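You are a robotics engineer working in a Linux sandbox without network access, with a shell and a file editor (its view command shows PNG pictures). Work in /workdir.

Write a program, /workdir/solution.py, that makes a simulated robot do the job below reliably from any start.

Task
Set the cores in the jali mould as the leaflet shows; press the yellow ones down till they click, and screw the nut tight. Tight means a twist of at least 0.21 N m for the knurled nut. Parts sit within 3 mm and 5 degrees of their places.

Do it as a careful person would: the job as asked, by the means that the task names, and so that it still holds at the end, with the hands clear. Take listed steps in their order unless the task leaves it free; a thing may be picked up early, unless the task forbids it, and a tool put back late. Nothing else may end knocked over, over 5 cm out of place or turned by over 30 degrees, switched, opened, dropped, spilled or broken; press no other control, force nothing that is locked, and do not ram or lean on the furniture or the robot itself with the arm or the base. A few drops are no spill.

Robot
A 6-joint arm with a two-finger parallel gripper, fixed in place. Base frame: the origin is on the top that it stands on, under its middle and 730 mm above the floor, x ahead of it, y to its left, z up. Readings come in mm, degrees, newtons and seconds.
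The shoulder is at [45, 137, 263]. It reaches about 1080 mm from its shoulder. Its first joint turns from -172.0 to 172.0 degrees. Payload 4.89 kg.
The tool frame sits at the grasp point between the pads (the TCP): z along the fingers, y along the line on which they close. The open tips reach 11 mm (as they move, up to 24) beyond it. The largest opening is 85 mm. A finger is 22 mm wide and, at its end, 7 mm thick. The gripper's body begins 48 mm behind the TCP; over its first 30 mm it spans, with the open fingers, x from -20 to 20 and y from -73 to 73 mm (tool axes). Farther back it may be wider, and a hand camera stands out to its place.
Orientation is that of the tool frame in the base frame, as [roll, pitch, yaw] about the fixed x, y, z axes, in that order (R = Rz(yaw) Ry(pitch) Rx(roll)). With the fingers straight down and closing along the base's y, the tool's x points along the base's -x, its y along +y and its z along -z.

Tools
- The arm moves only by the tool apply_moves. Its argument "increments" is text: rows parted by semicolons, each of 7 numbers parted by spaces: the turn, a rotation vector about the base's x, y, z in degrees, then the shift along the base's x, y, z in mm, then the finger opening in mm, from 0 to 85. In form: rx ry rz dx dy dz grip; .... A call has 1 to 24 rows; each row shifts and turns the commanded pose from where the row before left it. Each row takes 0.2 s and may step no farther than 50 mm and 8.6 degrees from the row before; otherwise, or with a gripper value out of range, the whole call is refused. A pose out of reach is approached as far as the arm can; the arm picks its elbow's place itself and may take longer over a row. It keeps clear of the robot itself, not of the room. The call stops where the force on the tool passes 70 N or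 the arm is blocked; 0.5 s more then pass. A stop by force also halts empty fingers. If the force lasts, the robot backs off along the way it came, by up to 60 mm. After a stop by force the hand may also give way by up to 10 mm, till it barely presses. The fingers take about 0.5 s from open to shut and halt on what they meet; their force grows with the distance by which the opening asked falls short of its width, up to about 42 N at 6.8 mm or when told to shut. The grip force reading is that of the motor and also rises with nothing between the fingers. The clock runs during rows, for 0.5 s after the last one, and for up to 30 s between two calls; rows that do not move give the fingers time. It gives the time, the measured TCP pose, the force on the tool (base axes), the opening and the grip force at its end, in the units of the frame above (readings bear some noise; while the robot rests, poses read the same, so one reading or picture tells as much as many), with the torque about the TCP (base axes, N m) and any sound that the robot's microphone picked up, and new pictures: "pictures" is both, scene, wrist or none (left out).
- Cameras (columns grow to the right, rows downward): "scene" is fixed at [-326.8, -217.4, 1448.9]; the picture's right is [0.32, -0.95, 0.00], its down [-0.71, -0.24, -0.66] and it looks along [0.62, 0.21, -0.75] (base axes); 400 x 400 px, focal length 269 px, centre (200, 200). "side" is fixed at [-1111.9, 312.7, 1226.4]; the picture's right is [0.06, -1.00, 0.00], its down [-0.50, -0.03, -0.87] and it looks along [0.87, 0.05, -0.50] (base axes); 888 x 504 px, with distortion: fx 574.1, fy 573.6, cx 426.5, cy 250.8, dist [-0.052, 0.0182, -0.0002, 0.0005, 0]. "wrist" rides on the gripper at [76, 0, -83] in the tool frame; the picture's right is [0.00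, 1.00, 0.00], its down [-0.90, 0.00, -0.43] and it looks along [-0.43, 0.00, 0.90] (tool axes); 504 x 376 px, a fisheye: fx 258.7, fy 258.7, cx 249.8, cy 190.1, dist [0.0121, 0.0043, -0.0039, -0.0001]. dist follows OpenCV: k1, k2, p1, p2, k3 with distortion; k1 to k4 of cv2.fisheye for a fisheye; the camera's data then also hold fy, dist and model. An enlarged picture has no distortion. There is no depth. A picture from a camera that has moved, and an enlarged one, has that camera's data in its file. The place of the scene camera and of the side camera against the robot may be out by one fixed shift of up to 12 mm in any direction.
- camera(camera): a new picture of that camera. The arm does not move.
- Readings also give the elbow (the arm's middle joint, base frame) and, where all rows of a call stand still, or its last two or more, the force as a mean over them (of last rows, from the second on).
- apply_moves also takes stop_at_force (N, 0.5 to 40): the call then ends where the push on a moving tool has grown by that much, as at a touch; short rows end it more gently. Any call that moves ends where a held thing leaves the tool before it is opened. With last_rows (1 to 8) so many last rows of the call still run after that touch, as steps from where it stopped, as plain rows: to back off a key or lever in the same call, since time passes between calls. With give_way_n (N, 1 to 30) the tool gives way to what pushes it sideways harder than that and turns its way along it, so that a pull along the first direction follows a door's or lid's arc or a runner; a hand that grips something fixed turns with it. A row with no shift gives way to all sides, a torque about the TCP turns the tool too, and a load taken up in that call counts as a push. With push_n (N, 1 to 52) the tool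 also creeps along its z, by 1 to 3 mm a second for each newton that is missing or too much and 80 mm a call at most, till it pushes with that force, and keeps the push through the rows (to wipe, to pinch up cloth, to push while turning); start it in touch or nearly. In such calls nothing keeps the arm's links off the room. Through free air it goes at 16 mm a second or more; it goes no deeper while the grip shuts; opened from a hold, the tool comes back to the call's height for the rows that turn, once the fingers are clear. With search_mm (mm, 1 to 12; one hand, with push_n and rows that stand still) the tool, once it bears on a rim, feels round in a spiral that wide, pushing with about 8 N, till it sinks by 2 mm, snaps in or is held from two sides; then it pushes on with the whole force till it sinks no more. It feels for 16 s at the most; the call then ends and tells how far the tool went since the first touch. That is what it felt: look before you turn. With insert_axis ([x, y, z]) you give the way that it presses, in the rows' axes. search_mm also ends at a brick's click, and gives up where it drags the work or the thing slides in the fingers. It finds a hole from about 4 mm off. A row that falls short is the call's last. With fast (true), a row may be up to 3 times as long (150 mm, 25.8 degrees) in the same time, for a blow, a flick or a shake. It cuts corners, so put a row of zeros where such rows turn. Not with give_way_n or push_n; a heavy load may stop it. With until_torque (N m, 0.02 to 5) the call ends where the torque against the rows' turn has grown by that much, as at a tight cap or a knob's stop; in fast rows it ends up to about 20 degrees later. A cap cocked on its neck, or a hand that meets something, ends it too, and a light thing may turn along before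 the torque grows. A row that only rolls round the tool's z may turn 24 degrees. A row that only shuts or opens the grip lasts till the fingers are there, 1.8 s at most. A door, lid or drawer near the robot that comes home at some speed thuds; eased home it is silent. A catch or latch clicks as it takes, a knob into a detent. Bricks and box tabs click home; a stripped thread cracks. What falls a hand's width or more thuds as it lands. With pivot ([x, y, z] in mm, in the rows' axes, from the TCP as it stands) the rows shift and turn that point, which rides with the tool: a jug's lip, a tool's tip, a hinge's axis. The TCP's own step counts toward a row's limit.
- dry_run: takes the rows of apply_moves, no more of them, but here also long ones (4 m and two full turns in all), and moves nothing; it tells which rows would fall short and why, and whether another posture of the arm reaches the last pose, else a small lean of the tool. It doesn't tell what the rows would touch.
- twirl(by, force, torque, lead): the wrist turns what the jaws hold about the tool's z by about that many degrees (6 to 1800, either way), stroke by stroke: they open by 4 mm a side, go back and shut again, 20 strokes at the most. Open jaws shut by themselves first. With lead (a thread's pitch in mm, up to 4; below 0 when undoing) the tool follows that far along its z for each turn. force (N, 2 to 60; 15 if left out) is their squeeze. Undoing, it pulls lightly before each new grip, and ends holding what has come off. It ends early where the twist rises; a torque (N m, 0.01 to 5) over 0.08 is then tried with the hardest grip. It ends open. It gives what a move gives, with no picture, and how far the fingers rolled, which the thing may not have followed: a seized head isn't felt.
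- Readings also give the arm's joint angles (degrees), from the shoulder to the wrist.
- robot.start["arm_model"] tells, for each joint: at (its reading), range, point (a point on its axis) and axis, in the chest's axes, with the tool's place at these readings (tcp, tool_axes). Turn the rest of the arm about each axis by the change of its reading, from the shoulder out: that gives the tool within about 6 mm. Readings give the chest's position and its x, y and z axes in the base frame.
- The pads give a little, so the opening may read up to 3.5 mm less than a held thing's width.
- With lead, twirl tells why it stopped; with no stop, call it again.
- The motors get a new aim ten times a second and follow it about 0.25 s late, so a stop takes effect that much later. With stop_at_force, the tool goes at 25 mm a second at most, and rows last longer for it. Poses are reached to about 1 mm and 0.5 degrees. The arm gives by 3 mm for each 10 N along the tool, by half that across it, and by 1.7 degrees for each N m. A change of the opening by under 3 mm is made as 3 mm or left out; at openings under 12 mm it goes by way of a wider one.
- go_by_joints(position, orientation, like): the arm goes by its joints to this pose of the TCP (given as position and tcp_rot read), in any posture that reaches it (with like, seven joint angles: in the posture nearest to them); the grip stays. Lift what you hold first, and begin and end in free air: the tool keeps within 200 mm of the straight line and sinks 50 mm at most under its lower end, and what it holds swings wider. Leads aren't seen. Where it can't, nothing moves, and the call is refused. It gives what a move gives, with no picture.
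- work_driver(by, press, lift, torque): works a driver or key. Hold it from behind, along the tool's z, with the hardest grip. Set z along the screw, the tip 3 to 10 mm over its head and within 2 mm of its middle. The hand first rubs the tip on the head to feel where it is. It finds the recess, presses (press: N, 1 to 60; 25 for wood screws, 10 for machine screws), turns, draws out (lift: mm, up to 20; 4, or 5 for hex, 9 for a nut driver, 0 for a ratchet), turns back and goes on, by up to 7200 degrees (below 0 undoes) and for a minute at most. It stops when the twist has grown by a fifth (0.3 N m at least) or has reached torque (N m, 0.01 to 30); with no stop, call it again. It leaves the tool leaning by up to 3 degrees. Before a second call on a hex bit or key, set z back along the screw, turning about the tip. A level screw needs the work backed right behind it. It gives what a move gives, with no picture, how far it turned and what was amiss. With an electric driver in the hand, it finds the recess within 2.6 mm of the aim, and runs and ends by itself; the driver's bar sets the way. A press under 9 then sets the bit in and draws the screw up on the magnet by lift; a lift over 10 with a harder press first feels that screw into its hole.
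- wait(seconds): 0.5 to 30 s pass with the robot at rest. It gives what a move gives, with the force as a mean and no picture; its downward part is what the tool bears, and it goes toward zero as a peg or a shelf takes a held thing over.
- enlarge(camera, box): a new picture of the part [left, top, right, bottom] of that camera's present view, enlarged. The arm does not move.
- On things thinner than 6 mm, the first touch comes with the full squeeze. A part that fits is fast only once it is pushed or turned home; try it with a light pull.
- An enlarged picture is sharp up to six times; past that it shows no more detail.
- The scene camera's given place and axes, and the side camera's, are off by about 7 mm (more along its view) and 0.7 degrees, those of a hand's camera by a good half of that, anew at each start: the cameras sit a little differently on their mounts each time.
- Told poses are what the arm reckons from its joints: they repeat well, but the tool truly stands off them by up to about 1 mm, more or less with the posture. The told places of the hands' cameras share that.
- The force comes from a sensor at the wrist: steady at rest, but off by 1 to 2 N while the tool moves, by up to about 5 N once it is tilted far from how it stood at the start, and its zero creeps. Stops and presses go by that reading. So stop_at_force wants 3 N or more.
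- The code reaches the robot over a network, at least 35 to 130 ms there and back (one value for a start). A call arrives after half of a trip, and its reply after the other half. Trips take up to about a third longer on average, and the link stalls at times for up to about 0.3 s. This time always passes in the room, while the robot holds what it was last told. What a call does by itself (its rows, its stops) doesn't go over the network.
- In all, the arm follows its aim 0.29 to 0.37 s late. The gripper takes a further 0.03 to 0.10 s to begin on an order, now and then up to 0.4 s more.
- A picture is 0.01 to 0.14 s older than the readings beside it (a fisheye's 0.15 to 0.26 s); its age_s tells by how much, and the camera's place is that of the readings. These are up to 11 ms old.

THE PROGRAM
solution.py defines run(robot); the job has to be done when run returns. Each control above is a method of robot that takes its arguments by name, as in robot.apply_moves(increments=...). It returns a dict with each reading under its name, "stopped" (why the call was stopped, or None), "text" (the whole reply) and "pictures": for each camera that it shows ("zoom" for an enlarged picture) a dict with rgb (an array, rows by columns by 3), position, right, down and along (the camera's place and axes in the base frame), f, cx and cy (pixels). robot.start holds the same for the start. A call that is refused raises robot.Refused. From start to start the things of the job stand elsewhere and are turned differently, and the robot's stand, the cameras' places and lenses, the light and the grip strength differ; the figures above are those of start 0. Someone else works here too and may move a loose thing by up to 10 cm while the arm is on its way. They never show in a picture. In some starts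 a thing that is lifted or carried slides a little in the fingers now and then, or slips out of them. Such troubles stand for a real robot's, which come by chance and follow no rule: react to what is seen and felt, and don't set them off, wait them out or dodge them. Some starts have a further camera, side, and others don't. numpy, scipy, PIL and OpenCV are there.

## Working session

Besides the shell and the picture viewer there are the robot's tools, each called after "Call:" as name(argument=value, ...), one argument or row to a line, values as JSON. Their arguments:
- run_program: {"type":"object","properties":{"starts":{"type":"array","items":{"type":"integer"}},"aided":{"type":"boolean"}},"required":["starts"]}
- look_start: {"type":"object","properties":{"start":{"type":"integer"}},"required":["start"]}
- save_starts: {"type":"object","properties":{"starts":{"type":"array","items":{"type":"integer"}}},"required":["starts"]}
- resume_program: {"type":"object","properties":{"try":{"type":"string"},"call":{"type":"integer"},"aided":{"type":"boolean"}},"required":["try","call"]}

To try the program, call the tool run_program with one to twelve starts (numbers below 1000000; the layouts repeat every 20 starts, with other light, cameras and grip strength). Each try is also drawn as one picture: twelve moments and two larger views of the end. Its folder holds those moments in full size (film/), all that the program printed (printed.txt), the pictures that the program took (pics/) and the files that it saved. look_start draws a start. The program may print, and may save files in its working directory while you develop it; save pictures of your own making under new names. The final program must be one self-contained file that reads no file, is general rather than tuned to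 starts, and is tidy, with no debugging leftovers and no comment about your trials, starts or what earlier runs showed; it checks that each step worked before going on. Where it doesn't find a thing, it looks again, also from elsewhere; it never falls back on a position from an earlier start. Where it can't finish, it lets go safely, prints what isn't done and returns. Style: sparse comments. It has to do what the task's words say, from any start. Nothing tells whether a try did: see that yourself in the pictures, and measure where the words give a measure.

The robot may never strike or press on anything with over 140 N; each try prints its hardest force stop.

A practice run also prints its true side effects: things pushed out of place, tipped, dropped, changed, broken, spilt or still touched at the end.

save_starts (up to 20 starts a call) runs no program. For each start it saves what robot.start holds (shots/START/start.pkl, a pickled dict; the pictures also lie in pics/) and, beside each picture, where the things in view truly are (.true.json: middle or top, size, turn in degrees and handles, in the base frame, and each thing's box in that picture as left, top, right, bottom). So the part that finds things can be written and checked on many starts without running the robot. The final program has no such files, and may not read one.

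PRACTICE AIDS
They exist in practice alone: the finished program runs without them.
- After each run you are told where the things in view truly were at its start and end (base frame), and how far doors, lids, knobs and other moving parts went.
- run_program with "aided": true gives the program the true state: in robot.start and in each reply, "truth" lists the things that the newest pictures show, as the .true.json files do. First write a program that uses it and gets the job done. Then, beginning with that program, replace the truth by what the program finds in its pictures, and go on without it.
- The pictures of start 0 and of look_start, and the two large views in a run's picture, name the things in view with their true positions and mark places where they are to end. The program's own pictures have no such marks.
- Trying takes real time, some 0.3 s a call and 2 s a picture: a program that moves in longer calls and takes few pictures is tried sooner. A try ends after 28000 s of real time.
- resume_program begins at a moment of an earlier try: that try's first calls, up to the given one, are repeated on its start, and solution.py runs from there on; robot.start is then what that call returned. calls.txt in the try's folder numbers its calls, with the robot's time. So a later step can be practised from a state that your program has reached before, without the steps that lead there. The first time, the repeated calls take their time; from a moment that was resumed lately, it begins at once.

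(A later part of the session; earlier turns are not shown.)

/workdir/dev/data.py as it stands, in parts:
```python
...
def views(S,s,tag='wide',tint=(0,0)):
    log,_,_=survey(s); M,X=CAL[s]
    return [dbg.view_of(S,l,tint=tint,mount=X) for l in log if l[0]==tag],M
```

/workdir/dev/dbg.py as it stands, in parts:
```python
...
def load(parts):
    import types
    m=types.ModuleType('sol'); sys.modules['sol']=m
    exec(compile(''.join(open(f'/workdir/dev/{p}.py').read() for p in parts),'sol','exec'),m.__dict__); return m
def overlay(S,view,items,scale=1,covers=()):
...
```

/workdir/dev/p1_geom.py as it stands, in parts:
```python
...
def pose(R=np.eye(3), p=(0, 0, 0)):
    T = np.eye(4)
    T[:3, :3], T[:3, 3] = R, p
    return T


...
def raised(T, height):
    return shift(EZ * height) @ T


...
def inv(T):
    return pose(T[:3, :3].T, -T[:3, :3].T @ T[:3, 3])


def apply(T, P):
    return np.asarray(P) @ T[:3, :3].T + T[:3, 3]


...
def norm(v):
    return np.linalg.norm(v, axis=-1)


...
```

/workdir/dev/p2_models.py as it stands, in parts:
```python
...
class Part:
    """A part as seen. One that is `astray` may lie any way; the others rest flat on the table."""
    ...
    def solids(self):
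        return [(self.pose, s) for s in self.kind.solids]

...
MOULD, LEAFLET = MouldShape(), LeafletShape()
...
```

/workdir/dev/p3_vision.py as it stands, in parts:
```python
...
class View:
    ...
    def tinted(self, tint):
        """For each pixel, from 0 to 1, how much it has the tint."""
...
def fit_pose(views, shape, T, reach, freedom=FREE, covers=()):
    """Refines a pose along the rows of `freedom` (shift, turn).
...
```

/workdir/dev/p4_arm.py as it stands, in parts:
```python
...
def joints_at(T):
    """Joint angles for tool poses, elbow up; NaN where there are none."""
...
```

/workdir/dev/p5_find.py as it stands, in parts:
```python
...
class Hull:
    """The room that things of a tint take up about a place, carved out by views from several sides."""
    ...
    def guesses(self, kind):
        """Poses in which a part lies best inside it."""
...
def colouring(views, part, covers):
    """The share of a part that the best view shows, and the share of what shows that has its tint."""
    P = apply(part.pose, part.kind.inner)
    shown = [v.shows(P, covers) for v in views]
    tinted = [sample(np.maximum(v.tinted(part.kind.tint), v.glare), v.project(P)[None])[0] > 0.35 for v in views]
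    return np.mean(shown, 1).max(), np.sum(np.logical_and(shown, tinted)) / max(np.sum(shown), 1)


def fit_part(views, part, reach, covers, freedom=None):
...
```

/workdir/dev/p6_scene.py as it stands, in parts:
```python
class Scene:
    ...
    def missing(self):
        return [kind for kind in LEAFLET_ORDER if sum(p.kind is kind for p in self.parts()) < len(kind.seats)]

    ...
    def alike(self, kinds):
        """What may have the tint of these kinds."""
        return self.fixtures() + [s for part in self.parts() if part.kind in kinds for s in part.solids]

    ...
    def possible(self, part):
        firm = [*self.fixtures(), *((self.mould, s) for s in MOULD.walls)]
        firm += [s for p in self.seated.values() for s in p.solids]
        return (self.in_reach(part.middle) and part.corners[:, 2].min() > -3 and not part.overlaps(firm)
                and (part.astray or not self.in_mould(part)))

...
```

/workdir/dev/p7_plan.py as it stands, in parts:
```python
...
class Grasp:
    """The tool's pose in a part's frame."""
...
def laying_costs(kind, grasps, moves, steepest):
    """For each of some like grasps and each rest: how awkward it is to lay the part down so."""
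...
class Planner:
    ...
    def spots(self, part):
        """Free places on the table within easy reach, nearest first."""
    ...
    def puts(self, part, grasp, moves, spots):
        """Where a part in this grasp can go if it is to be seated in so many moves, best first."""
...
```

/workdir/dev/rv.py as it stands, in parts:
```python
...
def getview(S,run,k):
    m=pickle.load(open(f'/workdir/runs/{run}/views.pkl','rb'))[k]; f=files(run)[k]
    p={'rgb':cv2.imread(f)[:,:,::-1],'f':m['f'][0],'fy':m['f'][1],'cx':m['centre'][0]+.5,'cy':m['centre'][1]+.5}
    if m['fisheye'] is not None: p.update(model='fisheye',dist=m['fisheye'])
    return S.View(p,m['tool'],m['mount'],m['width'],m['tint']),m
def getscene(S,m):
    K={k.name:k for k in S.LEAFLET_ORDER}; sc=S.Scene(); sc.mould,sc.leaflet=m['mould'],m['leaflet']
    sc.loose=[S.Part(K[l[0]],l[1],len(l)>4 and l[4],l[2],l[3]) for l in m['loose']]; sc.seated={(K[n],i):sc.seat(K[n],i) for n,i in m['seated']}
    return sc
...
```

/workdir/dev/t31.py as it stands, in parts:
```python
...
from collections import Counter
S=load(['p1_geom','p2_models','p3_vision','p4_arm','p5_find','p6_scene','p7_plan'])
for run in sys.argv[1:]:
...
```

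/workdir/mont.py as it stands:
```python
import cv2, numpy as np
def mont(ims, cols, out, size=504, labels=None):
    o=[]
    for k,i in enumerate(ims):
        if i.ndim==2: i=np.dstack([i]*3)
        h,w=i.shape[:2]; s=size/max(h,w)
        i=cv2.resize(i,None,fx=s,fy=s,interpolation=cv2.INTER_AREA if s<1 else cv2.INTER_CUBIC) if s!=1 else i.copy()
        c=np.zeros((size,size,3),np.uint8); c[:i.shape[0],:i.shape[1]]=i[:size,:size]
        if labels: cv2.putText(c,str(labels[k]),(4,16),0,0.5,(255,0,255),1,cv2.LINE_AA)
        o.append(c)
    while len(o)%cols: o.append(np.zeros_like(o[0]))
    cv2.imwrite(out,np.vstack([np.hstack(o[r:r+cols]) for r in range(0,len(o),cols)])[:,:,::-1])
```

Call:
run_program(
  starts=[31,32,35,36,38,39],
  aided=true,
)

```text
start 31: the program ran to its end; ended at 1252 s after 717 calls; force stops 0; side effects: none; picture: runs/022_start31/film.png
truly, at the start (base frame, mm): petal core middle [485.0, -587.0, 29.0], turned -159.0 degrees; petal core middle [324.0, -674.0, 29.0], turned -123.0 degrees; petal core middle [101.0, -820.0, 29.0], turned 43.0 degrees; petal core middle [111.0, -650.0, 29.0], turned 162.0 degrees; fan core middle [282.0, -183.0, 29.0], turned 99.0 degrees; fan core middle [335.0, -134.0, 29.0], turned 121.0 degrees; fan core middle [437.0, -173.0, 29.0], turned -77.0 degrees; fan core middle [30.0, -264.0, 29.0], turned 117.0 degrees; centre core middle [491.0, -421.0, 26.0], turned 155.0 degrees; small round core middle [344.0, -782.0, 12.0], turned -93.0 degrees; small round core middle [435.0, -808.0, 12.0], turned 17.0 degrees; small round core middle [512.0, -689.0, 12.0], turned 136.0 degrees; small round core middle [300.0, -920.0, 12.0], turned -72.0 degrees; knurled nut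 middle [324.0, -250.0, 8.0], turned 121.0 degrees
truly, at the end (base frame, mm): petal core middle [323.0, -386.0, 33.0], turned -135.0 degrees; petal core middle [323.0, -513.0, 33.0], turned -45.0 degrees; petal core middle [196.0, -386.0, 33.0], turned 135.0 degrees; petal core middle [196.0, -513.0, 33.0], turned -135.0 degrees; fan core middle [352.0, -449.0, 33.0], turned 90.0 degrees; fan core middle [260.0, -542.0, 33.0], turned 0.0 degrees; fan core middle [259.0, -357.0, 33.0], turned -180.0 degrees; fan core middle [166.0, -450.0, 33.0], turned -90.0 degrees; centre core middle [259.0, -449.0, 30.0], turned 110.0 degrees; small round core middle [259.0, -397.0, 33.0], turned -29.0 degrees; small round core middle [259.0, -503.0, 33.0], turned -43.0 degrees; small round core middle [312.0, -450.0, 33.0], turned 16.0 degrees; small round core middle [206.0, -450.0, 33.0], turned -19.0 degrees; knurled nut middle [259.0, -450.0, 64.0], turned 78.0 degrees; jali mould middle [259.0, -450.0, 37.0], turned 90.0 degrees; leaflet middle [-74.0, -557.0, 133.0], turned 91.0 degrees
seated 14 t 1251.8 cpu 68 troubles 4

start 32: the program ran to its end; ended at 1346 s after 749 calls; force stops 0; side effects: none; picture: runs/022_start32/film.png
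truly, at the start (base frame, mm): petal core middle [680.0, 427.0, 29.0], turned -107.0 degrees; petal core middle [753.0, 304.0, 29.0], turned 149.0 degrees; petal core middle [720.0, 571.0, 29.0], turned -26.0 degrees; petal core middle [815.0, 202.0, 29.0], turned 78.0 degrees; fan core middle [276.0, 95.0, 29.0], turned 64.0 degrees; fan core middle [379.0, -16.0, 29.0], turned -76.0 degrees; fan core middle [303.0, -223.0, 29.0], turned 39.0 degrees; fan core middle [505.0, -108.0, 29.0], turned 156.0 degrees; centre core middle [433.0, -230.0, 26.0], turned 92.0 degrees; small round core middle [847.0, 393.0, 12.0], turned -150.0 degrees; small round core middle [523.0, 467.0, 12.0], turned -150.0 degrees; small round core middle [844.0, 509.0, 12.0], turned 61.0 degrees; small round core middle [866.0, 300.0, 12.0], turned -143.0 degrees; knurled nut middle [220.0, -64.0, 8.0], turned 150.0 degrees
truly, at the end (base frame, mm): petal core middle [468.0, 148.0, 33.0], turned 180.0 degrees; petal core middle [648.0, 149.0, 33.0], turned 180.0 degrees; petal core middle [559.0, 59.0, 33.0], turned -90.0 degrees; petal core middle [558.0, 238.0, 33.0], turned 90.0 degrees; fan core middle [625.0, 83.0, 33.0], turned 45.0 degrees; fan core middle [493.0, 82.0, 33.0], turned -45.0 degrees; fan core middle [624.0, 214.0, 33.0], turned 135.0 degrees; fan core middle [492.0, 214.0, 33.0], turned -134.0 degrees; centre core middle [558.0, 149.0, 30.0], turned 139.0 degrees; small round core middle [596.0, 111.0, 33.0], turned -89.0 degrees; small round core middle [596.0, 186.0, 33.0], turned 105.0 degrees; small round core middle [521.0, 111.0, 33.0], turned 44.0 degrees; small round core middle [521.0, 186.0, 33.0], turned 135.0 degrees; knurled nut middle [558.0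, 148.0, 64.0], turned 96.0 degrees; jali mould middle [558.0, 148.0, 37.0], turned -135.0 degrees; leaflet middle [811.0, -72.0, 133.0], turned -136.0 degrees
seated 14 t 1345.7 cpu 82 troubles 4

start 35: the program ran to its end; ended at 3202 s after 1591 calls; force stops 0; side effects: none; picture: runs/022_start35/film.png
truly, at the start (base frame, mm): petal core middle [938.0, -176.0, 29.0], turned -15.0 degrees; petal core middle [933.0, -352.0, 29.0], turned -29.0 degrees; petal core middle [649.0, -110.0, 29.0], turned -161.0 degrees; petal core middle [745.0, -464.0, 29.0], turned 5.0 degrees; fan core middle [101.0, -342.0, 29.0], turned 162.0 degrees; fan core middle [441.0, -128.0, 29.0], turned -77.0 degrees; fan core middle [305.0, -257.0, 29.0], turned 133.0 degrees; fan core middle [100.0, -459.0, 29.0], turned -88.0 degrees; centre core middle [265.0, -391.0, 26.0], turned -108.0 degrees; small round core middle [692.0, -285.0, 12.0], turned -179.0 degrees; small round core middle [772.0, -403.0, 12.0], turned -11.0 degrees; small round core middle [744.0, -207.0, 12.0], turned 127.0 degrees; small round core middle [789.0, -560.0, 12.0], turned 53.0 degrees; knurled nut middle [470.0, -520.0, 8.0], turned -90.0 degrees
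truly, at the end (base frame, mm): petal core middle [437.0, -276.0, 33.0], turned -45.0 degrees; petal core middle [505.0, -436.0, 44.0], turned -162.0 degrees; petal core middle [563.0, -277.0, 33.0], turned -135.0 degrees; petal core middle [564.0, -403.0, 33.0], turned -45.0 degrees; fan core middle [101.0, -342.0, 29.0], turned 162.0 degrees; fan core middle [441.0, -128.0, 29.0], turned -77.0 degrees; fan core middle [305.0, -257.0, 29.0], turned 133.0 degrees; fan core middle [100.0, -459.0, 29.0], turned -88.0 degrees; centre core middle [500.0, -340.0, 30.0], turned -63.0 degrees; small round core middle [553.0, -340.0, 33.0], turned 42.0 degrees; small round core middle [500.0, -393.0, 33.0], turned -130.0 degrees; small round core middle [500.0, -287.0, 33.0], turned -119.0 degrees; knurled nut middle [500.0, -340.0, 64.0], turned -100.0 degrees; leaflet middle [524.0, -662.0, 133.0], turned -179.0 degrees
Not done: seat 1 x petal core, seat 4 x fan core, inspect the mould. Last trouble: no petal core can be taken
seated 9 t 3202.4 cpu 281 troubles 31

start 36: the program ran to its end; ended at 1452 s after 790 calls; force stops 0; side effects: none; picture: runs/022_start36/film.png
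truly, at the start (base frame, mm): petal core middle [849.0, -138.0, 29.0], turned -100.0 degrees; petal core middle [915.0, -295.0, 29.0], turned 63.0 degrees; petal core middle [806.0, -293.0, 29.0], turned -73.0 degrees; petal core middle [850.0, -434.0, 29.0], turned -36.0 degrees; fan core middle [363.0, -351.0, 29.0], turned -51.0 degrees; fan core middle [306.0, -148.0, 29.0], turned 28.0 degrees; fan core middle [482.0, -480.0, 29.0], turned 170.0 degrees; fan core middle [218.0, -404.0, 29.0], turned -84.0 degrees; centre core middle [414.0, -142.0, 26.0], turned -14.0 degrees; small round core middle [1002.0, -247.0, 12.0], turned 84.0 degrees; small round core middle [770.0, -72.0, 12.0], turned 118.0 degrees; small round core middle [928.0, -126.0, 12.0], turned -26.0 degrees; small round core middle [1000.0, -59.0, 12.0], turned -175.0 degrees; knurled nut middle [365.0, -488.0, 8.0], turned -156.0 degrees
truly, at the end (base frame, mm): petal core middle [536.0, -354.0, 33.0], turned -135.0 degrees; petal core middle [536.0, -226.0, 33.0], turned 135.0 degrees; petal core middle [663.0, -353.0, 33.0], turned -45.0 degrees; petal core middle [663.0, -226.0, 33.0], turned 45.0 degrees; fan core middle [507.0, -290.0, 33.0], turned -90.0 degrees; fan core middle [693.0, -290.0, 33.0], turned 90.0 degrees; fan core middle [600.0, -197.0, 33.0], turned 179.0 degrees; fan core middle [600.0, -383.0, 33.0], turned 0.0 degrees; centre core middle [600.0, -289.0, 30.0], turned 99.0 degrees; small round core middle [546.0, -289.0, 33.0], turned 55.0 degrees; small round core middle [652.0, -289.0, 33.0], turned -161.0 degrees; small round core middle [599.0, -342.0, 33.0], turned 86.0 degrees; small round core middle [599.0, -236.0, 33.0], turned 88.0 degrees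; knurled nut middle [599.0, -289.0, 64.0], turned -131.0 degrees; jali mould middle [599.0, -289.0, 37.0], turned 180.0 degrees; leaflet middle [614.0, -619.0, 133.0], turned 179.0 degrees
seated 14 t 1452.0 cpu 89 troubles 7

start 38: the program ran to its end; ended at 555 s after 276 calls; force stops 0; side effects: jm dot1 is still touched; picture: runs/022_start38/film.png
truly, at the start (base frame, mm): petal core middle [739.0, -282.0, 29.0], turned 164.0 degrees; petal core middle [862.0, -464.0, 29.0], turned 30.0 degrees; petal core middle [729.0, -181.0, 29.0], turned 177.0 degrees; petal core middle [721.0, -417.0, 29.0], turned -157.0 degrees; fan core middle [352.0, -7.0, 29.0], turned 56.0 degrees; fan core middle [195.0, -331.0, 29.0], turned 86.0 degrees; fan core middle [253.0, -242.0, 29.0], turned -21.0 degrees; fan core middle [292.0, -424.0, 29.0], turned -133.0 degrees; centre core middle [117.0, -346.0, 26.0], turned 112.0 degrees; small round core middle [961.0, -256.0, 12.0], turned -31.0 degrees; small round core middle [512.0, -13.0, 12.0], turned -106.0 degrees; small round core middle [815.0, -201.0, 12.0], turned -97.0 degrees; small round core middle [828.0, -9.0, 12.0], turned 172.0 degrees; knurled nut middle [437.0, -96.0, 8.0], turned -47.0 degrees; jali mould middle [500.0, -290.0, 37.0], turned 180.0 degrees
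truly, at the end (base frame, mm): petal core middle [739.0, -282.0, 29.0], turned 164.0 degrees; petal core middle [862.0, -464.0, 29.0], turned 30.0 degrees; petal core middle [729.0, -181.0, 29.0], turned 177.0 degrees; petal core middle [721.0, -417.0, 29.0], turned -157.0 degrees; fan core middle [352.0, -7.0, 29.0], turned 56.0 degrees; fan core middle [195.0, -331.0, 29.0], turned 86.0 degrees; fan core middle [253.0, -242.0, 29.0], turned -21.0 degrees; centre core middle [500.0, -289.0, 30.0], turned 150.0 degrees; small round core middle [961.0, -256.0, 102.0], turned 47.0 degrees; small round core middle [553.0, -290.0, 33.0], turned 44.0 degrees
^^^
  File "solution.py", line 1981, in recover
    self.put_away()
    ~~~~~~~~~~~~~^^
  File "solution.py", line 1809, in put_away
    self.travel(raised(tool, HOVER + 20))
    ~~~~~~~~~~~^^^^^^^^^^^^^^^^^^^^^^^^^^
  File "solution.py", line 1487, in travel
    self.glide(path, 45)
    ~~~~~~~~~~^^^^^^^^^^
  File "solution.py", line 2073, in _g
    k = int(rng.choice(np.flatnonzero(d < 150))) + 1
            ~~~~~~~~~~^^^^^^^^^^^^^^^^^^^^^^^^^
  File "numpy/random/_generator.pyx", line 869, in numpy.random._generator.Generator.choice
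ValueError: a cannot be empty unless no samples are taken

seated 5 t 554.6 cpu 32 troubles 4

start 39: the program ran to its end; ended at 1005 s after 537 calls; force stops 0; side effects: none; picture: runs/022_start39/film.png
truly, at the start (base frame, mm): petal core middle [725.0, -254.0, 29.0], turned -133.0 degrees; petal core middle [554.0, -27.0, 29.0], turned -134.0 degrees; petal core middle [966.0, -138.0, 29.0], turned -17.0 degrees; petal core middle [770.0, -467.0, 29.0], turned -169.0 degrees; fan core middle [181.0, -171.0, 29.0], turned 131.0 degrees; fan core middle [283.0, -307.0, 29.0], turned 160.0 degrees; fan core middle [418.0, -7.0, 29.0], turned 115.0 degrees; fan core middle [166.0, -380.0, 29.0], turned -90.0 degrees; centre core middle [264.0, -194.0, 26.0], turned 176.0 degrees; small round core middle [754.0, -357.0, 12.0], turned -132.0 degrees; small round core middle [848.0, -224.0, 12.0], turned 10.0 degrees; small round core middle [567.0, -468.0, 12.0], turned 170.0 degrees; small round core middle [654.0, 0.0, 12.0], turned 35.0 degrees; knurled nut middle [103.0, -296.0, 8.0], turned -135.0 degrees; jali mould middle [500.0, -290.0, 37.0], turned 180.0 degrees
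truly, at the end (base frame, mm): petal core middle [564.0, -226.0, 33.0], turned -135.0 degrees; petal core middle [512.0, 28.0, 21.0], turned -149.0 degrees; petal core middle [968.0, -127.0, 29.0], turned -24.0 degrees; petal core middle [770.0, -467.0, 29.0], turned -169.0 degrees; fan core middle [181.0, -171.0, 29.0], turned 131.0 degrees; fan core middle [283.0, -307.0, 29.0], turned 160.0 degrees; fan core middle [418.0, -7.0, 29.0], turned 115.0 degrees; fan core middle [166.0, -380.0, 29.0], turned -90.0 degrees; centre core middle [499.0, -289.0, 30.0], turned -155.0 degrees
Not done: seat 3 x petal core, seat 4 x fan core, inspect the mould. Last trouble: no clear way for the arm
seated 7 t 1005.1 cpu 64 troubles 35
```

```bash
cd /workdir/runs; echo == 38; grep -v "  REPLY" 022_start38/notes.txt | tail -45 | cut -c1-220; echo == 39; grep -v "  REPLY" 022_start39/notes.txt | tail -62 | head -40 | cut -c1-260
```

```text
== 38
 547.7 v93 shut 0.99 [-0.19 -0.23  0.  ] [-0.   -0.02  0.  ]
 549.9 v93 TROUBLE there is no place for the yellow core [ 944.6 -247.1   96.9] 23.60
 551.6 v93 TROUBLE there is no place for the yellow core [ 944.7 -247.2  117.3] 23.60
 553.0 v93 TROUBLE there is no place for the yellow core [ 944.7 -247.2  117.3] 23.60
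Traceback (most recent call last):
  File "solution.py", line 1993, in work
    self.step()
    ~~~~~~~~~^^
  File "solution.py", line 1969, in step
    self.deliver()
    ~~~~~~~~~~~~^^
  File "solution.py", line 1763, in deliver
    move = self.planner.destination(self.held, self.grasp)
  File "solution.py", line 2061, in _d
    m = _dest(self, part, grasp); _st['move'] = m; return m
  File "solution.py", line 1395, in destination
    raise Trouble('there is no place for the %s' % part.kind.name)
<run_path>.Trouble: there is no place for the yellow core

During handling of the above exception, another exception occurred:

Traceback (most recent call last):
  File "solution.py", line 2049, in run
    _run(robot)
    ~~~~^^^^^^^
  File "solution.py", line 2011, in run
    trouble = job.work()
  File "solution.py", line 1998, in work
    self.recover(tries_in_hand > 2)
    ~~~~~~~~~~~~^^^^^^^^^^^^^^^^^^^
  File "solution.py", line 1981, in recover
    self.put_away()
    ~~~~~~~~~~~~~^^
  File "solution.py", line 1809, in put_away
    self.travel(raised(tool, HOVER + 20))
    ~~~~~~~~~~~^^^^^^^^^^^^^^^^^^^^^^^^^^
  File "solution.py", line 1487, in travel
    self.glide(path, 45)
    ~~~~~~~~~~^^^^^^^^^^
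  File "solution.py", line 2073, in _g
    k = int(rng.choice(np.flatnonzero(d < 150))) + 1
            ~~~~~~~~~~^^^^^^^^^^^^^^^^^^^^^^^^^
  File "numpy/random/_generator.pyx", line 869, in numpy.random._generator.Generator.choice
ValueError: a cannot be empty unless no samples are taken

== 39
 772.3 v131 grip yellow core 0.96 False [0.   0.07 0.19] [ 0.29 -0.08 -0.  ]
 775.8 v132 grip yellow core 0.93 False [ 0.   -0.09  0.6 ] [ 0.89 -0.24  0.  ]
 775.8 v132 insert True 17.62 [ 0.2  -0.07] [-0.52 -0.15 -0.5 ]
 775.8 v133 mouldcheck 0.95 1090.24 (1.35 0.10)
 797.0 v133 insert True 1.21 [-1.06  1.58] [ 4.62 -2.95 -1.55]
 798.8 v133 press [ 4.07 -0.6  14.12] -1.40 True
 806.7 v135 examined petal core [ 724.76 -254.37   23.2 ] ([ 725.   -254.52   23.2 ] 0.94) 14 16 False
 812.4 v136 there 0.82 (0.86 0.95) 0.70
 813.8 v136 gripped 14.00 14 [ 0.5  -0.78  0.02] [-0.31 -0.18 -0.05]
 813.8 v137 shut 0.87 [-0.21  0.35  0.  ] [0.   0.   0.23]
 820.3 v137 INJECTED petal core
 821.2 v137 TROUBLE the petal core slipped out [ 564.1 -229.3  140.4] 0.00
 846.2 v142 study [ 586.26 -241.51   30.  ] 95 4
 846.2 v142 studied [('petal core', array([ 583. , -239.6,   36.6]), array([ 0.41, -0.41,  0.81]), 0.8)]
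 853.9 v144 there 0.95 (0.80 0.97) 1.65
 853.9 v144 examined petal core [ 582.98 -239.59   36.59] ([ 582.98 -239.59   36.59] 0.80) 14 16 False
 859.5 v145 there 0.88 (0.85 0.96) 1.58
 861.2 v145 gripped 14.00 14 [ 0.45 -0.13  0.07] [-1.08 -2.17 -0.24]
 861.2 v146 shut 0.80 [0. 0. 0.] [0. 0. 0.]
 868.7 v147 grip petal core 0.94 True [ 0.   -0.09  1.88] [-0.25 -0.    0.11]
 868.7 v148 mouldcheck 0.96 1177.30 (1.43 0.06)
 873.2 v149 grip petal core 0.94 False [-0.   -0.01 -0.06] [-0.06 -0.   -0.12]
 878.7 v149 insert True -1.22 [-0.1   0.53] [-0.75 -0.27  0.23]
 882.1 v150 seated petal core 0.98 [-0.31  1.15 -0.99] 0.51
 885.5 v152 examined petal core [553.87 -28.79  23.2 ] ([554.03 -28.59  23.2 ] 0.91) 14 16 False
 891.1 v153 there 0.84 (0.88 0.99) 0.56
 892.5 v153 gripped 14.00 14 [0.37 0.19 0.42] [-0.52 -0.48 -0.16]
 892.5 v154 shut 0.69 [-0.21 -0.16  0.  ] [0.   0.   0.33]
 894.2 v154 TROUBLE the petal core slipped out [554.4 -28.4 136.5] 0.00
 904.1 v157 examined petal core [ 965.33 -138.52   23.2 ] ([ 965.46 -138.43   23.2 ] 0.97) 42 16 False
 909.6 v158 there 0.97 (1.00 0.95) 0.53
 911.1 v158 gripped 42.00 42 [-0.06  0.03  0.45] [-0.49 -0.61  0.25]
 911.1 v159 shut 0.95 [-0.36 -0.27  0.  ] [0. 0. 0.]
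 912.6 v159 TROUBLE the petal core slipped out [ 965.8 -138.4  110.5] 0.00
 915.6 v159 TROUBLE no clear way for the arm [ 965.8 -138.4  139.7] 20.00
 925.2 v159 TROUBLE no clear way for the arm [ 965.8 -138.4  139.7] 26.80
 928.2 v159 TROUBLE no clear way for the arm [ 966.1 -138.5  140.6] 34.00
 931.3 v159 TROUBLE no clear way for the arm [ 966.1 -138.5  140.6] 40.80
 934.3 v159 TROUBLE no clear way for the arm [ 966.1 -138.5  140.6] 48.00
 937.3 v159 TROUBLE no clear way for the arm [ 966.1 -138.5  140.6] 54.80
```

```bash
cd /workdir/runs && echo == 35; grep -n "INJECTED\|TROUBLE\|studied\|examined" 022_start35/notes.txt | sed -n 14,60p | cut -c1-240; for s in 31 32 36; do echo == $s; grep "INJECTED\|TROUBLE\|blocked" 022_start$s/notes.txt | cut -c1-200; done
```

```text
== 35
99: 561.3 v89 examined yellow core [ 785.7  -563.46   12.  ] ([ 785.73 -563.7    12.  ] 0.99) 24 16 False
105: 588.5 v95 examined yellow core [ 721.25 -360.88   12.  ] ([ 721.31 -360.97   12.  ] 1.00) 24 16 False
111: 617.4 v101 examined yellow core [ 719.75 -360.45   23.2 ] ([ 719.83 -360.69   23.2 ] 0.99) 14 16 False
121: 649.7 v108 examined petal core [ 649.43 -109.26   23.2 ] ([ 648.69 -110.02   23.2 ] 0.96) 14 16 False
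125: 663.4 v110 INJECTED petal core
126: 664.3 v110 TROUBLE the petal core slipped out [ 563.4 -277.   139.7] 0.00
128: 686.1 v115 studied [('petal core', array([ 563.2, -275.5,   26.9]), array([ 0.01, -0.01,  1.  ]), 0.85)]
130: 691.3 v117 examined petal core [ 563.19 -275.5    26.91] ([ 563.19 -275.5    26.91] 0.85) 14 16 False
139: 720.8 v125 examined petal core [ 745.7  -463.42   23.2 ] ([ 744.85 -463.05   23.2 ] 0.99) 14 16 False
143: 735.1 v127 INJECTED petal core
144: 736.0 v127 TROUBLE the petal core slipped out [ 563.5 -404.1  139.9] 0.00
146: 764.7 v132 studied [('petal core', array([ 563.8, -403.3,   27.1]), array([0., 0., 1.]), 0.89)]
148: 770.1 v134 examined petal core [ 563.79 -403.34   27.13] ([ 563.79 -403.34   27.13] 0.89) 14 16 False
153: 780.2 v136 TROUBLE the petal core slipped out [ 564.6 -403.3   91.4] 27.90
155: 807.6 v141 studied [('petal core', array([ 563.6, -403.4,   27.2]), array([0.  , 0.01, 1.  ]), 0.86)]
157: 813.1 v143 examined petal core [ 563.65 -403.39   27.22] ([ 563.65 -403.39   27.22] 0.86) 14 16 False
166: 843.8 v151 examined petal core [ 937.  -175.9   23.2] ([ 937.22 -175.93   23.2 ] 0.93) 14 16 False
175: 877.4 v159 examined petal core [ 932.03 -351.08   23.2 ] ([ 932.26 -351.1    23.2 ] 0.97) 14 16 False
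181: 903.0 v165 examined petal core [ 760.08 -340.3    23.2 ] ([ 760.34 -340.41   23.2 ] 0.98) 14 16 False
185: 918.2 v167 INJECTED petal core
186: 919.1 v167 TROUBLE the petal core slipped out [ 436.1 -403.   140.7] 0.00
188: 947.8 v172 studied []
190: 978.2 v176 studied []
192:1007.3 v181 studied []
193:1064.2 v195 TROUBLE no petal core can be taken [ 150.4 -682.9  243.5] 84.80
195:1102.1 v203 studied []
196:1149.7 v214 TROUBLE no petal core can be taken [ 150.6 -682.5  243.3] 84.80
198:1187.6 v222 studied []
199:1234.0 v233 TROUBLE no petal core can be taken [ 150.3 -682.8  243.9] 84.80
201:1272.0 v241 studied []
202:1318.9 v252 TROUBLE no petal core can be taken [ 149.9 -682.4  243.4] 84.80
204:1356.6 v260 studied []
205:1403.1 v271 TROUBLE no petal core can be taken [ 150.3 -682.9  243.5] 84.80
207:1440.8 v279 studied []
208:1486.8 v290 TROUBLE no petal core can be taken [ 150.7 -682.8  243.9] 84.80
210:1524.9 v298 studied []
211:1571.2 v309 TROUBLE no petal core can be taken [ 150.8 -683.   244.1] 84.80
213:1609.7 v317 studied []
214:1656.9 v328 TROUBLE no petal core can be taken [ 150.4 -682.9  243.7] 84.80
216:1694.8 v336 studied []
217:1741.1 v347 TROUBLE no petal core can be taken [ 150.4 -682.9  243.8] 84.80
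219:1779.9 v355 studied []
220:1826.6 v366 TROUBLE no petal core can be taken [ 150.4 -682.8  243.9] 84.80
222:1865.1 v374 studied []
223:1911.9 v385 TROUBLE no petal core can be taken [ 150.4 -683.2  243.9] 84.80
225:1950.8 v393 studied []
226:1998.2 v404 TROUBLE no petal core can be taken [ 150.2 -682.9  243.9] 84.80
== 31
 518.5 v80 INJECTED yellow core
 519.4 v80 TROUBLE the yellow core slipped out [ 259.7 -396.8  140.8] 0.00
 657.9 v108 INJECTED yellow core
 658.8 v108 TROUBLE the yellow core slipped out [ 206.8 -449.7  141. ] 0.00
 762.9 v132 INJECTED petal core
 763.8 v132 TROUBLE the petal core slipped out [ 324.7 -513.   140.7] 0.00
1098.0 v213 INJECTED fan core
1099.0 v213 TROUBLE the fan core slipped out [ 187.3 -435.6  141.1] 0.00
== 32
 127.4 v32 INJECTED knurled nut
 128.3 v32 TROUBLE the knurled nut slipped out [557.6 148.8 115.5] 0.00
 836.4 v141 INJECTED yellow core
 837.2 v141 TROUBLE the yellow core slipped out [521.4 111.8 150. ] 0.00
1137.4 v209 INJECTED fan core
1138.3 v209 TROUBLE the fan core slipped out [624.2 218.  141.2] 0.00
1246.0 v234 INJECTED fan core
1246.9 v234 TROUBLE the fan core slipped out [626.1  84.  140.5] 0.00
== 36
  60.8 v16 INJECTED centre core
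  61.8 v16 TROUBLE the centre core slipped out [ 549.  -251.4  119.9] 0.00
 157.2 v37 INJECTED knurled nut
 158.2 v37 TROUBLE the knurled nut slipped out [ 598.8 -291.9  115.4] 0.00
 551.7 v86 TROUBLE the yellow core slipped out [ 600.6 -238.    85.6] 0.00
 592.3 v95 TROUBLE the yellow core is stuck [ 598.8 -237.1   69.9] 28.50
 830.2 v140 TROUBLE the yellow core slipped out [ 771.3 -112.3  137.5] 0.00
1246.2 v232 INJECTED fan core
1247.2 v232 TROUBLE the fan core slipped out [ 599.  -385.5  139.9] 0.00
1348.9 v255 INJECTED fan core
1349.8 v255 TROUBLE the fan core slipped out [ 695.1 -290.6  140.4] 0.00
```

```bash
cd /workdir/dev && cat rv.py dbg.py | head -120; grep -v "  REPLY" ../runs/022_start38/notes.txt | grep -n "" | sed -n 55,80p | cut -c1-200; tail -5 ../runs/022_start39/calls.txt | cut -c1-300
```

```text
from dbg import *
import glob, json
def files(run): return [f for f in sorted(glob.glob(f'/workdir/runs/{run}/pics/*.png'),key=lambda f:int(f.split('/')[-1].split('_')[0])) if 'wrist' in f or 'zoom' in f][1:]
def getview(S,run,k):
    m=pickle.load(open(f'/workdir/runs/{run}/views.pkl','rb'))[k]; f=files(run)[k]
    p={'rgb':cv2.imread(f)[:,:,::-1],'f':m['f'][0],'fy':m['f'][1],'cx':m['centre'][0]+.5,'cy':m['centre'][1]+.5}
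    if m['fisheye'] is not None: p.update(model='fisheye',dist=m['fisheye'])
    return S.View(p,m['tool'],m['mount'],m['width'],m['tint']),m
def getscene(S,m):
    K={k.name:k for k in S.LEAFLET_ORDER}; sc=S.Scene(); sc.mould,sc.leaflet=m['mould'],m['leaflet']
    sc.loose=[S.Part(K[l[0]],l[1],len(l)>4 and l[4],l[2],l[3]) for l in m['loose']]; sc.seated={(K[n],i):sc.seat(K[n],i) for n,i in m['seated']}
    return sc
if __name__=='__main__':
    run=sys.argv[1]; fs=files(run); ks=list(map(int,sys.argv[2:]))
    mont([cv2.imread(fs[k])[:,:,::-1] for k in ks],min(4,len(ks)),'/workdir/m.png',420,ks)
import numpy as np, cv2, pickle, sys, importlib.util
np.set_printoptions(precision=2, suppress=True, linewidth=170)
sys.path.insert(0,'/workdir')
from mont import mont
def load(parts):
    import types
    m=types.ModuleType('sol'); sys.modules['sol']=m
    exec(compile(''.join(open(f'/workdir/dev/{p}.py').read() for p in parts),'sol','exec'),m.__dict__); return m
def overlay(S,view,items,scale=1,covers=()):
    im=np.clip(view.rgb,0,255).astype(np.uint8)
    if scale!=1: im=cv2.resize(im,None,fx=scale,fy=scale,interpolation=cv2.INTER_CUBIC)
    for shape,T in items:
        P,_,_,_,so=shape.edges(S.apply(S.inv(T),view.eye)); W=S.apply(T,P); h=view.hidden(W,covers)
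        for p,s,hh in zip(view.project(W),so,h):
            if hh: continue
            c=[(0,255,0),(0,255,255),(255,0,255),(255,0,0)][s]
            cv2.circle(im,tuple(int(v) for v in ((p+.5)*scale-.5)*16),12,c,-1,cv2.LINE_AA,4)
    return im
def view_of(S,l,tint=(0.04,-0.15)):
    tag,rgb,f,c,tool,cam,w=l[:7]
    return S.View({'rgb':rgb,'f':f[0],'cx':c[0]+.5,'cy':c[1]+.5},tool,S.inv(tool)@cam,w,np.array(tint))
def view_of(S,l,tint=(0.04,-0.15),mount=None):
    tag,rgb,f,c,tool,cam,w=l[:7]
    p={'rgb':rgb,'f':f[0],'fy':f[1],'cx':c[0]+.5,'cy':c[1]+.5}
    if rgb.shape[:2]==(376,504) and len(l)>7 and l[7] is not None and np.ndim(l[7])==1: p.update(model='fisheye',dist=l[7])
    return S.View(p,tool,S.inv(tool)@cam if mount is None else mount,w,np.array(tint))
55: 396.5 v62 mouldcheck 0.95 1212.60 (0.85 0.01)
56: 400.8 v63 grip yellow core 1.00 False [ 0.   -0.06  0.12] [ 0.28 -0.07  0.  ]
57: 405.8 v63 insert True 1.26 [-0.52 -0.09] [0.47 0.2  1.13]
58: 407.6 v63 press [-2.21  2.75 16.02] -1.30 True
59: 416.0 v65 examined yellow core [ 815.41 -194.4    12.  ] ([ 815.49 -194.59   12.  ] 0.99) 24 16 False
60: 421.7 v66 there 0.96 (1.00 1.00) 0.21
61: 423.0 v66 gripped 24.00 24 [-0.03  0.22  0.22] [ 2.24 -0.61  0.69]
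62: 423.0 v67 shut 0.97 [-0.3   0.03  0.  ] [-0.    0.06 -0.  ]
63: 430.5 v68 grip yellow core 0.97 False [-0.    0.01 -0.12] [ 1.58 -0.   -0.  ]
64: 438.2 v69 stood 0.02 [-2.38  0.14  0.38]
65: 444.4 v71 examined yellow core [819.93 -99.61  23.2 ] ([819.99 -99.78  23.2 ] 0.96) 14 16 False
66: 449.8 v72 there 0.97 (1.00 1.00) 0.36
67: 451.1 v72 gripped 14.00 14 [-0.19 -0.02 -0.08] [0.23 0.06 1.06]
68: 451.1 v73 shut 0.94 [-0.01  0.3   0.  ] [0. 0. 0.]
69: 456.5 v74 grip yellow core 1.00 False [ 0.   -0.15  0.03] [-0.04  0.01 -0.  ]
70: 456.5 v75 mouldcheck 0.95 1205.12 (0.68 0.00)
71: 460.7 v76 grip yellow core 0.98 False [-0.   -0.12  0.02] [-0.1   0.03  0.  ]
72: 465.8 v76 insert True 1.34 [0.03 0.  ] [0.51 0.25 0.87]
73: 467.7 v76 press [-2.45  2.77 16.94] -0.50 False
74: 469.1 v76 press [-2.71  3.96 20.61] -1.40 True
75: 479.4 v78 examined yellow core [833.56 -10.31  12.  ] ([833.82 -10.18  12.  ] 1.00) 24 16 False
76: 484.6 v79 there 0.96 (1.00 0.87) 0.39
77: 486.2 v79 gripped 24.00 24 [ 0.07 -0.27 -0.13] [ 1.54 -0.21  0.53]
78: 486.2 v80 shut 0.99 [-0.54 -0.45  0.  ] [ 0.   -0.39  0.  ]
79: 494.0 v81 grip yellow core 0.99 False [ 0.   -0.02 -0.14] [ 0.23  0.   -0.  ]
80: 501.5 v82 stood 0.62 [-1.57 -0.92  0.15]
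533 999.7 s apply_moves
534 1001.0 s apply_moves
535 1002.5 s apply_moves
536 1003.6 s apply_moves
537 1005.1 s apply_moves
```

```bash
cd /workdir/dev && grep -v "  REPLY" ../runs/022_start38/notes.txt | grep -n "" | sed -n 81,98p | cut -c1-200; cat > t32.py <<'EOF'
from rv import *
S=load(['p1_geom','p2_models','p3_vision','p4_arm','p5_find','p6_scene','p7_plan'])
class A: pass
def setup(run,k):
    m=pickle.load(open(f'/workdir/runs/{run}/views.pkl','rb'))[k]; sc=getscene(S,m)
    m0=[x for x in pickle.load(open(f'/workdir/runs/{run}/views.pkl','rb')) if len(x['loose'])>=13][0]
    sc.table_points=[*S.apply(sc.mould,S.MOULD.plate.corners),*(p.middle for p in getscene(S,m0).loose)]
    arm=A(); arm.aim=m['tool']; return m,sc,S.Planner(sc,arm)
if __name__=='__main__':
    m,sc,pl=setup('022_start38',92)
    print(m['tool'],S.joints_at(m['tool']))
    part=min(sc.loose,key=lambda p:S.norm(p.middle-m['tool'][:3,3])); print(part.pose)
    g=S.Grasp(S.inv(part.pose)@m['tool'],24,0)
    sc.loose.remove(part)
    held=S.Part(part.kind,S.raised(part.pose,70),True); pl.arm.aim=S.raised(m['tool'],70)
    sp=pl.spots(held); print(sp)
    for moves in (1,2,3,4):
        print(moves,S.laying_costs(part.kind,[g],moves,66).round(1), len(pl.puts(held,g,moves,sp)))
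    print(g.pose)
    m,sc,pl=setup('022_start39',158)
    print(m['tool'],S.joints_at(m['tool']), S.joints_at(S.raised(m['tool'],100)))
    for z in (140,150,180,220,280): print(z,S.joints_at(S.raised(m['tool'],z-m['tool'][2,3])))
EOF
python t32.py
```

```text
81: 508.0 v84 examined yellow core [599.78 -60.25  23.2 ] ([600.03 -60.12  23.2 ] 0.98) 14 16 False
82: 513.3 v85 there 1.00 (1.00 1.00) 0.46
83: 514.7 v85 gripped 14.00 14 [-0.03 -0.18 -0.38] [0.02 0.25 0.32]
84: 514.7 v86 shut 0.99 [-0.4  -0.27  0.  ] [0. 0. 0.]
85: 520.3 v87 grip yellow core 1.00 False [0.   0.08 0.1 ] [-0.24  0.    0.  ]
86: 520.3 v88 mouldcheck 0.98 1199.19 (1.08 0.03)
87: 524.6 v89 grip yellow core 1.00 False [-0.    0.06  0.04] [-0.2  0.   0. ]
88: 529.4 v89 insert True 1.46 [-0.15 -0.7 ] [-0.39  0.04  1.35]
89: 531.3 v89 press [-2.49  3.35 14.67] -1.50 True
90: 541.2 v91 examined yellow core [ 955.36 -253.12   12.  ] ([ 955.32 -252.94   12.  ] 0.96) 24 16 False
91: 546.4 v92 there 1.00 (1.00 0.97) 0.06
92: 547.7 v92 gripped 24.00 24 [-0.54 -0.33 -0.53] [0.48 0.12 0.28]
93: 547.7 v93 shut 0.99 [-0.19 -0.23  0.  ] [-0.   -0.02  0.  ]
94: 549.9 v93 TROUBLE there is no place for the yellow core [ 944.6 -247.1   96.9] 23.60
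95: 551.6 v93 TROUBLE there is no place for the yellow core [ 944.7 -247.2  117.3] 23.60
96: 553.0 v93 TROUBLE there is no place for the yellow core [ 944.7 -247.2  117.3] 23.60
97:Traceback (most recent call last):
98:  File "solution.py", line 1993, in work
[[  -0.83    0.51    0.22  944.4 ]
 [   0.49    0.86   -0.13 -247.1 ]
 [  -0.26   -0.     -0.97   27.1 ]
 [   0.      0.      0.      1.  ]] [-23.5   69.97  46.26 131.09  91.89   7.04]
[[   0.51   -0.      0.86  935.37]
 [   0.86    0.     -0.51 -241.09]
 [   0.      1.      0.     12.  ]
 [   0.      0.      0.      1.  ]]
[(np.float64(11.313373506297776), array([560., -60.,   3.])), (np.float64(12.313104168756595), array([500., -60.,   3.])), (np.float64(13.49214657896045), array([440., -60.,   3.])), (np.float64(17.276084831876922), array([ 700., -340.,    3.])), (np.float64(18.8331090439507), array([ 640., -100.,    3.])), (np.float64(23.805241686461542), array([ 300., -320.,    3.])), (np.float64(24.948573415394037), array([ 260., -360.,    3.]))]
1 [[inf]] 0
2 [[inf]] 0
3 [[inf inf inf inf inf inf inf inf inf inf inf inf inf inf inf inf inf inf inf inf inf inf inf inf]] 0
4 [] 0
[[ 0.    1.   -0.   -0.56]
 [-0.26 -0.   -0.97 15.1 ]
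 [-0.97  0.    0.26 10.83]
 [ 0.    0.    0.    1.  ]]
[[  -0.96    0.29   -0.    965.4 ]
 [   0.29    0.96   -0.   -138.4 ]
 [   0.     -0.     -1.     40.8 ]
 [   0.      0.      0.      1.  ]] [-17.07  79.84  18.22  97.99  90.14  -0.15] [-17.07  78.03   7.33  85.28  90.14  -0.15]
140 [-17.07  77.96   7.58  85.47  90.14  -0.15]
150 [-17.07  79.51   2.91  82.34  90.14  -0.15]
180 [-17.07    nan    nan    nan  90.14  -0.15]
220 [-17.07    nan    nan    nan  90.14  -0.15]
280 [-17.07    nan    nan    nan  90.14  -0.15]
```

```bash
cd /workdir/dev && python rv.py 022_start35 167 168 169 170 171 172 173 174
```

```text
(no output)
```

View /workdir/m.png

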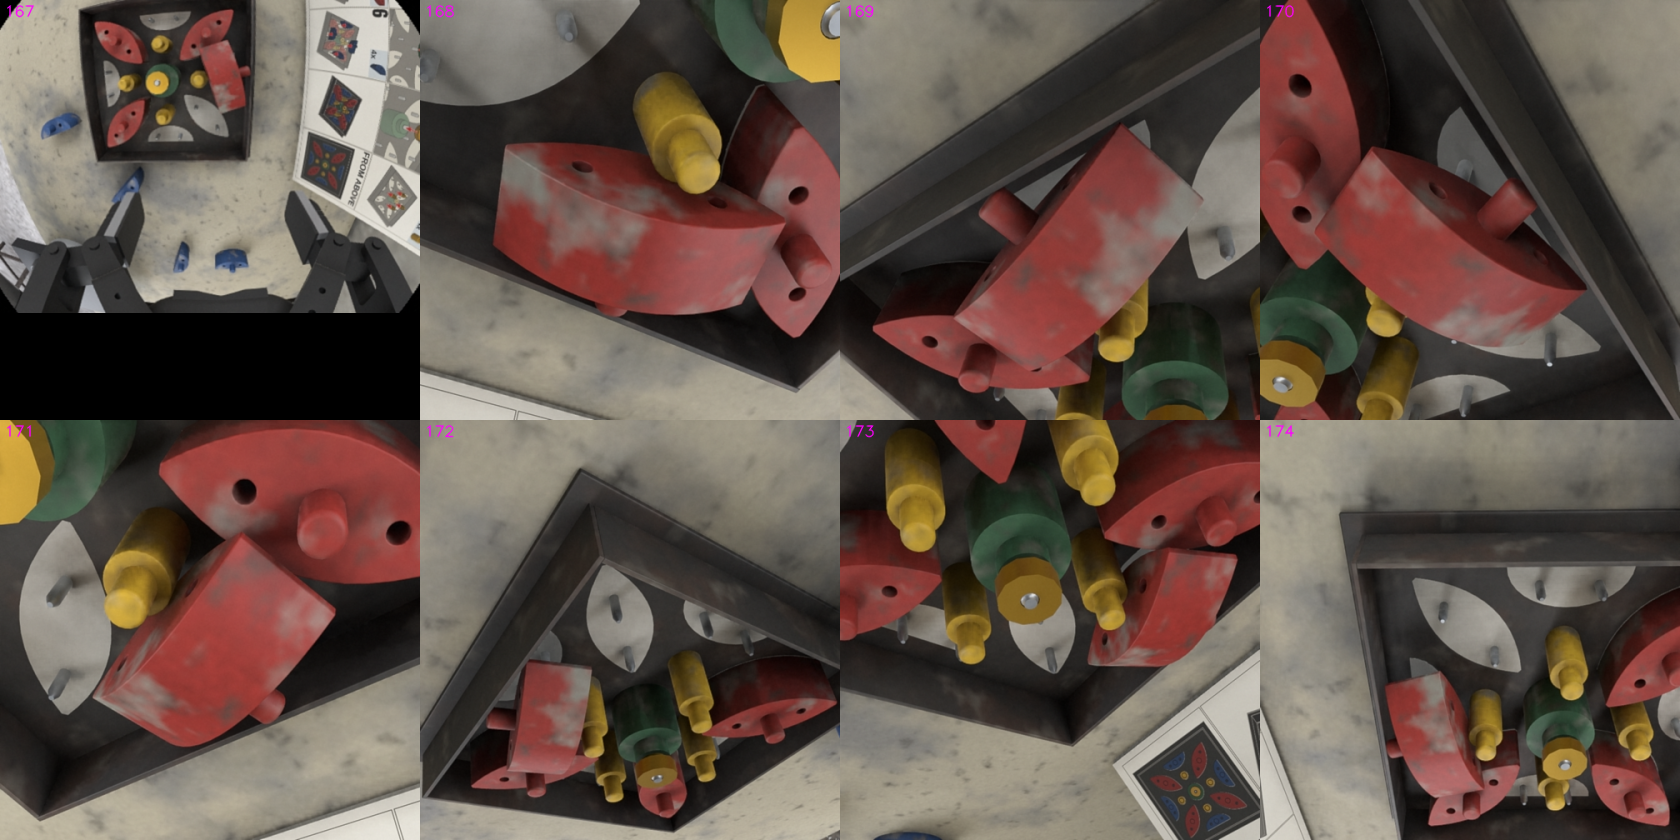

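```bash
cd /workdir/dev && cat > t33.py <<'EOF'
from rv import *
import time
S=load(['p1_geom','p2_models','p3_vision','p4_arm','p5_find','p6_scene','p7_plan'])
run=sys.argv[1]; k0=int(sys.argv[2]); place=np.array(eval(sys.argv[3]),float); half=float(sys.argv[4])
vs=[getview(S,run,k) for k in range(k0,k0+4)]; views=[v for v,_ in vs]; sc=getscene(S,vs[0][1])
for kinds in S.LOOK_ALIKES:
  for kind in kinds:
    if kind not in sc.missing(): continue
    hull=S.Hull(views,kinds[0].tint,place,half,sc.solids(),sc.alike(kinds)); print(len(hull.cells),hull.core)
    gs=hull.guesses(kind); fits=[]
    for g in gs:
        T,q,_=S.fit_pose(views,kind,g.pose,6,S.FREE,sc.solids()); p=S.fit_part(views,g,6,sc.solids()); fits.append(p)
        print(g.middle,g.pose[:3,2],'->',p.middle,p.pose[:3,2],round(q,2),np.round(S.colouring(views,p,sc.solids()),2),round(p.quality,2),sc.possible(p))
    if fits:
        b=max(fits,key=lambda p:p.quality)
        mont([overlay(S,v,[(kind,b.pose)],1,sc.solids()) for v in views]+[np.repeat((v.tinted(kind.tint)*255).astype(np.uint8)[...,None],3,2) for v in views],4,'/workdir/m.png',420,list(range(8)))
EOF
grep " study " ../runs/022_start35/notes.txt | sed -n 4,8p; python t33.py 022_start35 168 "[500,-440,30]" 95
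```

```text
 807.6 v141 study [ 564.2  -405.22   30.  ] 95 4
 947.8 v172 study [ 503.66 -434.19   30.  ] 95 4
 978.2 v176 study [ 436.1 -403.    30. ] 150 4
1007.3 v181 study [ 499.7 -339.7   30. ] 150 4
1102.1 v203 study [ 504.97 -436.95   30.  ] 95 4
7492 [ 501. -445.   51.]
[ 505.62 -428.25   40.32] [ 0.73 -0.11 -0.68] -> [ 504.   -428.75   42.57] [ 0.7   0.02 -0.72] 0.14 [1.  0.9] 0.14 True
[ 506.78 -429.96   44.39] [-0.18  0.52  0.83] -> [ 502.66 -431.99   46.42] [-0.09  0.39  0.92] 0.12 [1.   0.88] 0.12 True
[ 511.08 -428.04   41.9 ] [ 0.47 -0.01 -0.89] -> [ 507.66 -430.17   42.61] [ 0.46  0.04 -0.89] 0.15 [1.   0.91] 0.15 True
[ 509.11 -428.27   44.43] [-0.5  -0.12  0.85] -> [ 503.82 -427.57   45.53] [-0.29 -0.01  0.96] 0.21 [0.99 0.9 ] 0.21 False
[ 502.86 -428.52   40.75] [ 0.85 -0.25 -0.47] -> [ 500.1  -429.04   38.72] [ 0.83 -0.03 -0.56] 0.15 [1.   0.89] 0.15 False
[ 512.4  -425.43   41.49] [-0.36  0.29  0.89] -> [ 509.62 -425.42   38.  ] [-0.35  0.35  0.87] 0.14 [1.   0.91] 0.14 True
[ 505.5  -429.53   39.36] [ 0.18  0.73 -0.66] -> [ 502.97 -434.44   38.08] [ 0.19  0.7  -0.69] 0.14 [1.  0.9] 0.14 True
[ 504.51 -428.9    35.35] [ 0.18 -0.93  0.33] -> [ 504.73 -428.9    38.51] [ 0.24 -0.96  0.14] 0.25 [1.   0.91] 0.25 True
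[ 515.88 -425.12   42.84] [-0.62 -0.54  0.56] -> [ 513.01 -426.12   47.85] [-0.56 -0.52  0.64] 0.15 [1.   0.94] 0.15 False
[ 508.68 -426.07   43.37] [-0.23 -0.52  0.82] -> [ 506.07 -427.42   43.65] [-0.34 -0.47  0.82] 0.14 [1.   0.93] 0.14 True
[ 507.09 -426.44   41.  ] [ 0.47  0.29 -0.84] -> [ 507.25 -426.39   45.22] [ 0.37  0.29 -0.88] 0.14 [1.  0.9] 0.14 True
[ 504.21 -432.83   38.71] [0.04 0.09 0.99] -> [ 504.54 -434.39   37.78] [-0.13 -0.05  0.99] 0.14 [0.99 0.88] 0.14 True
```

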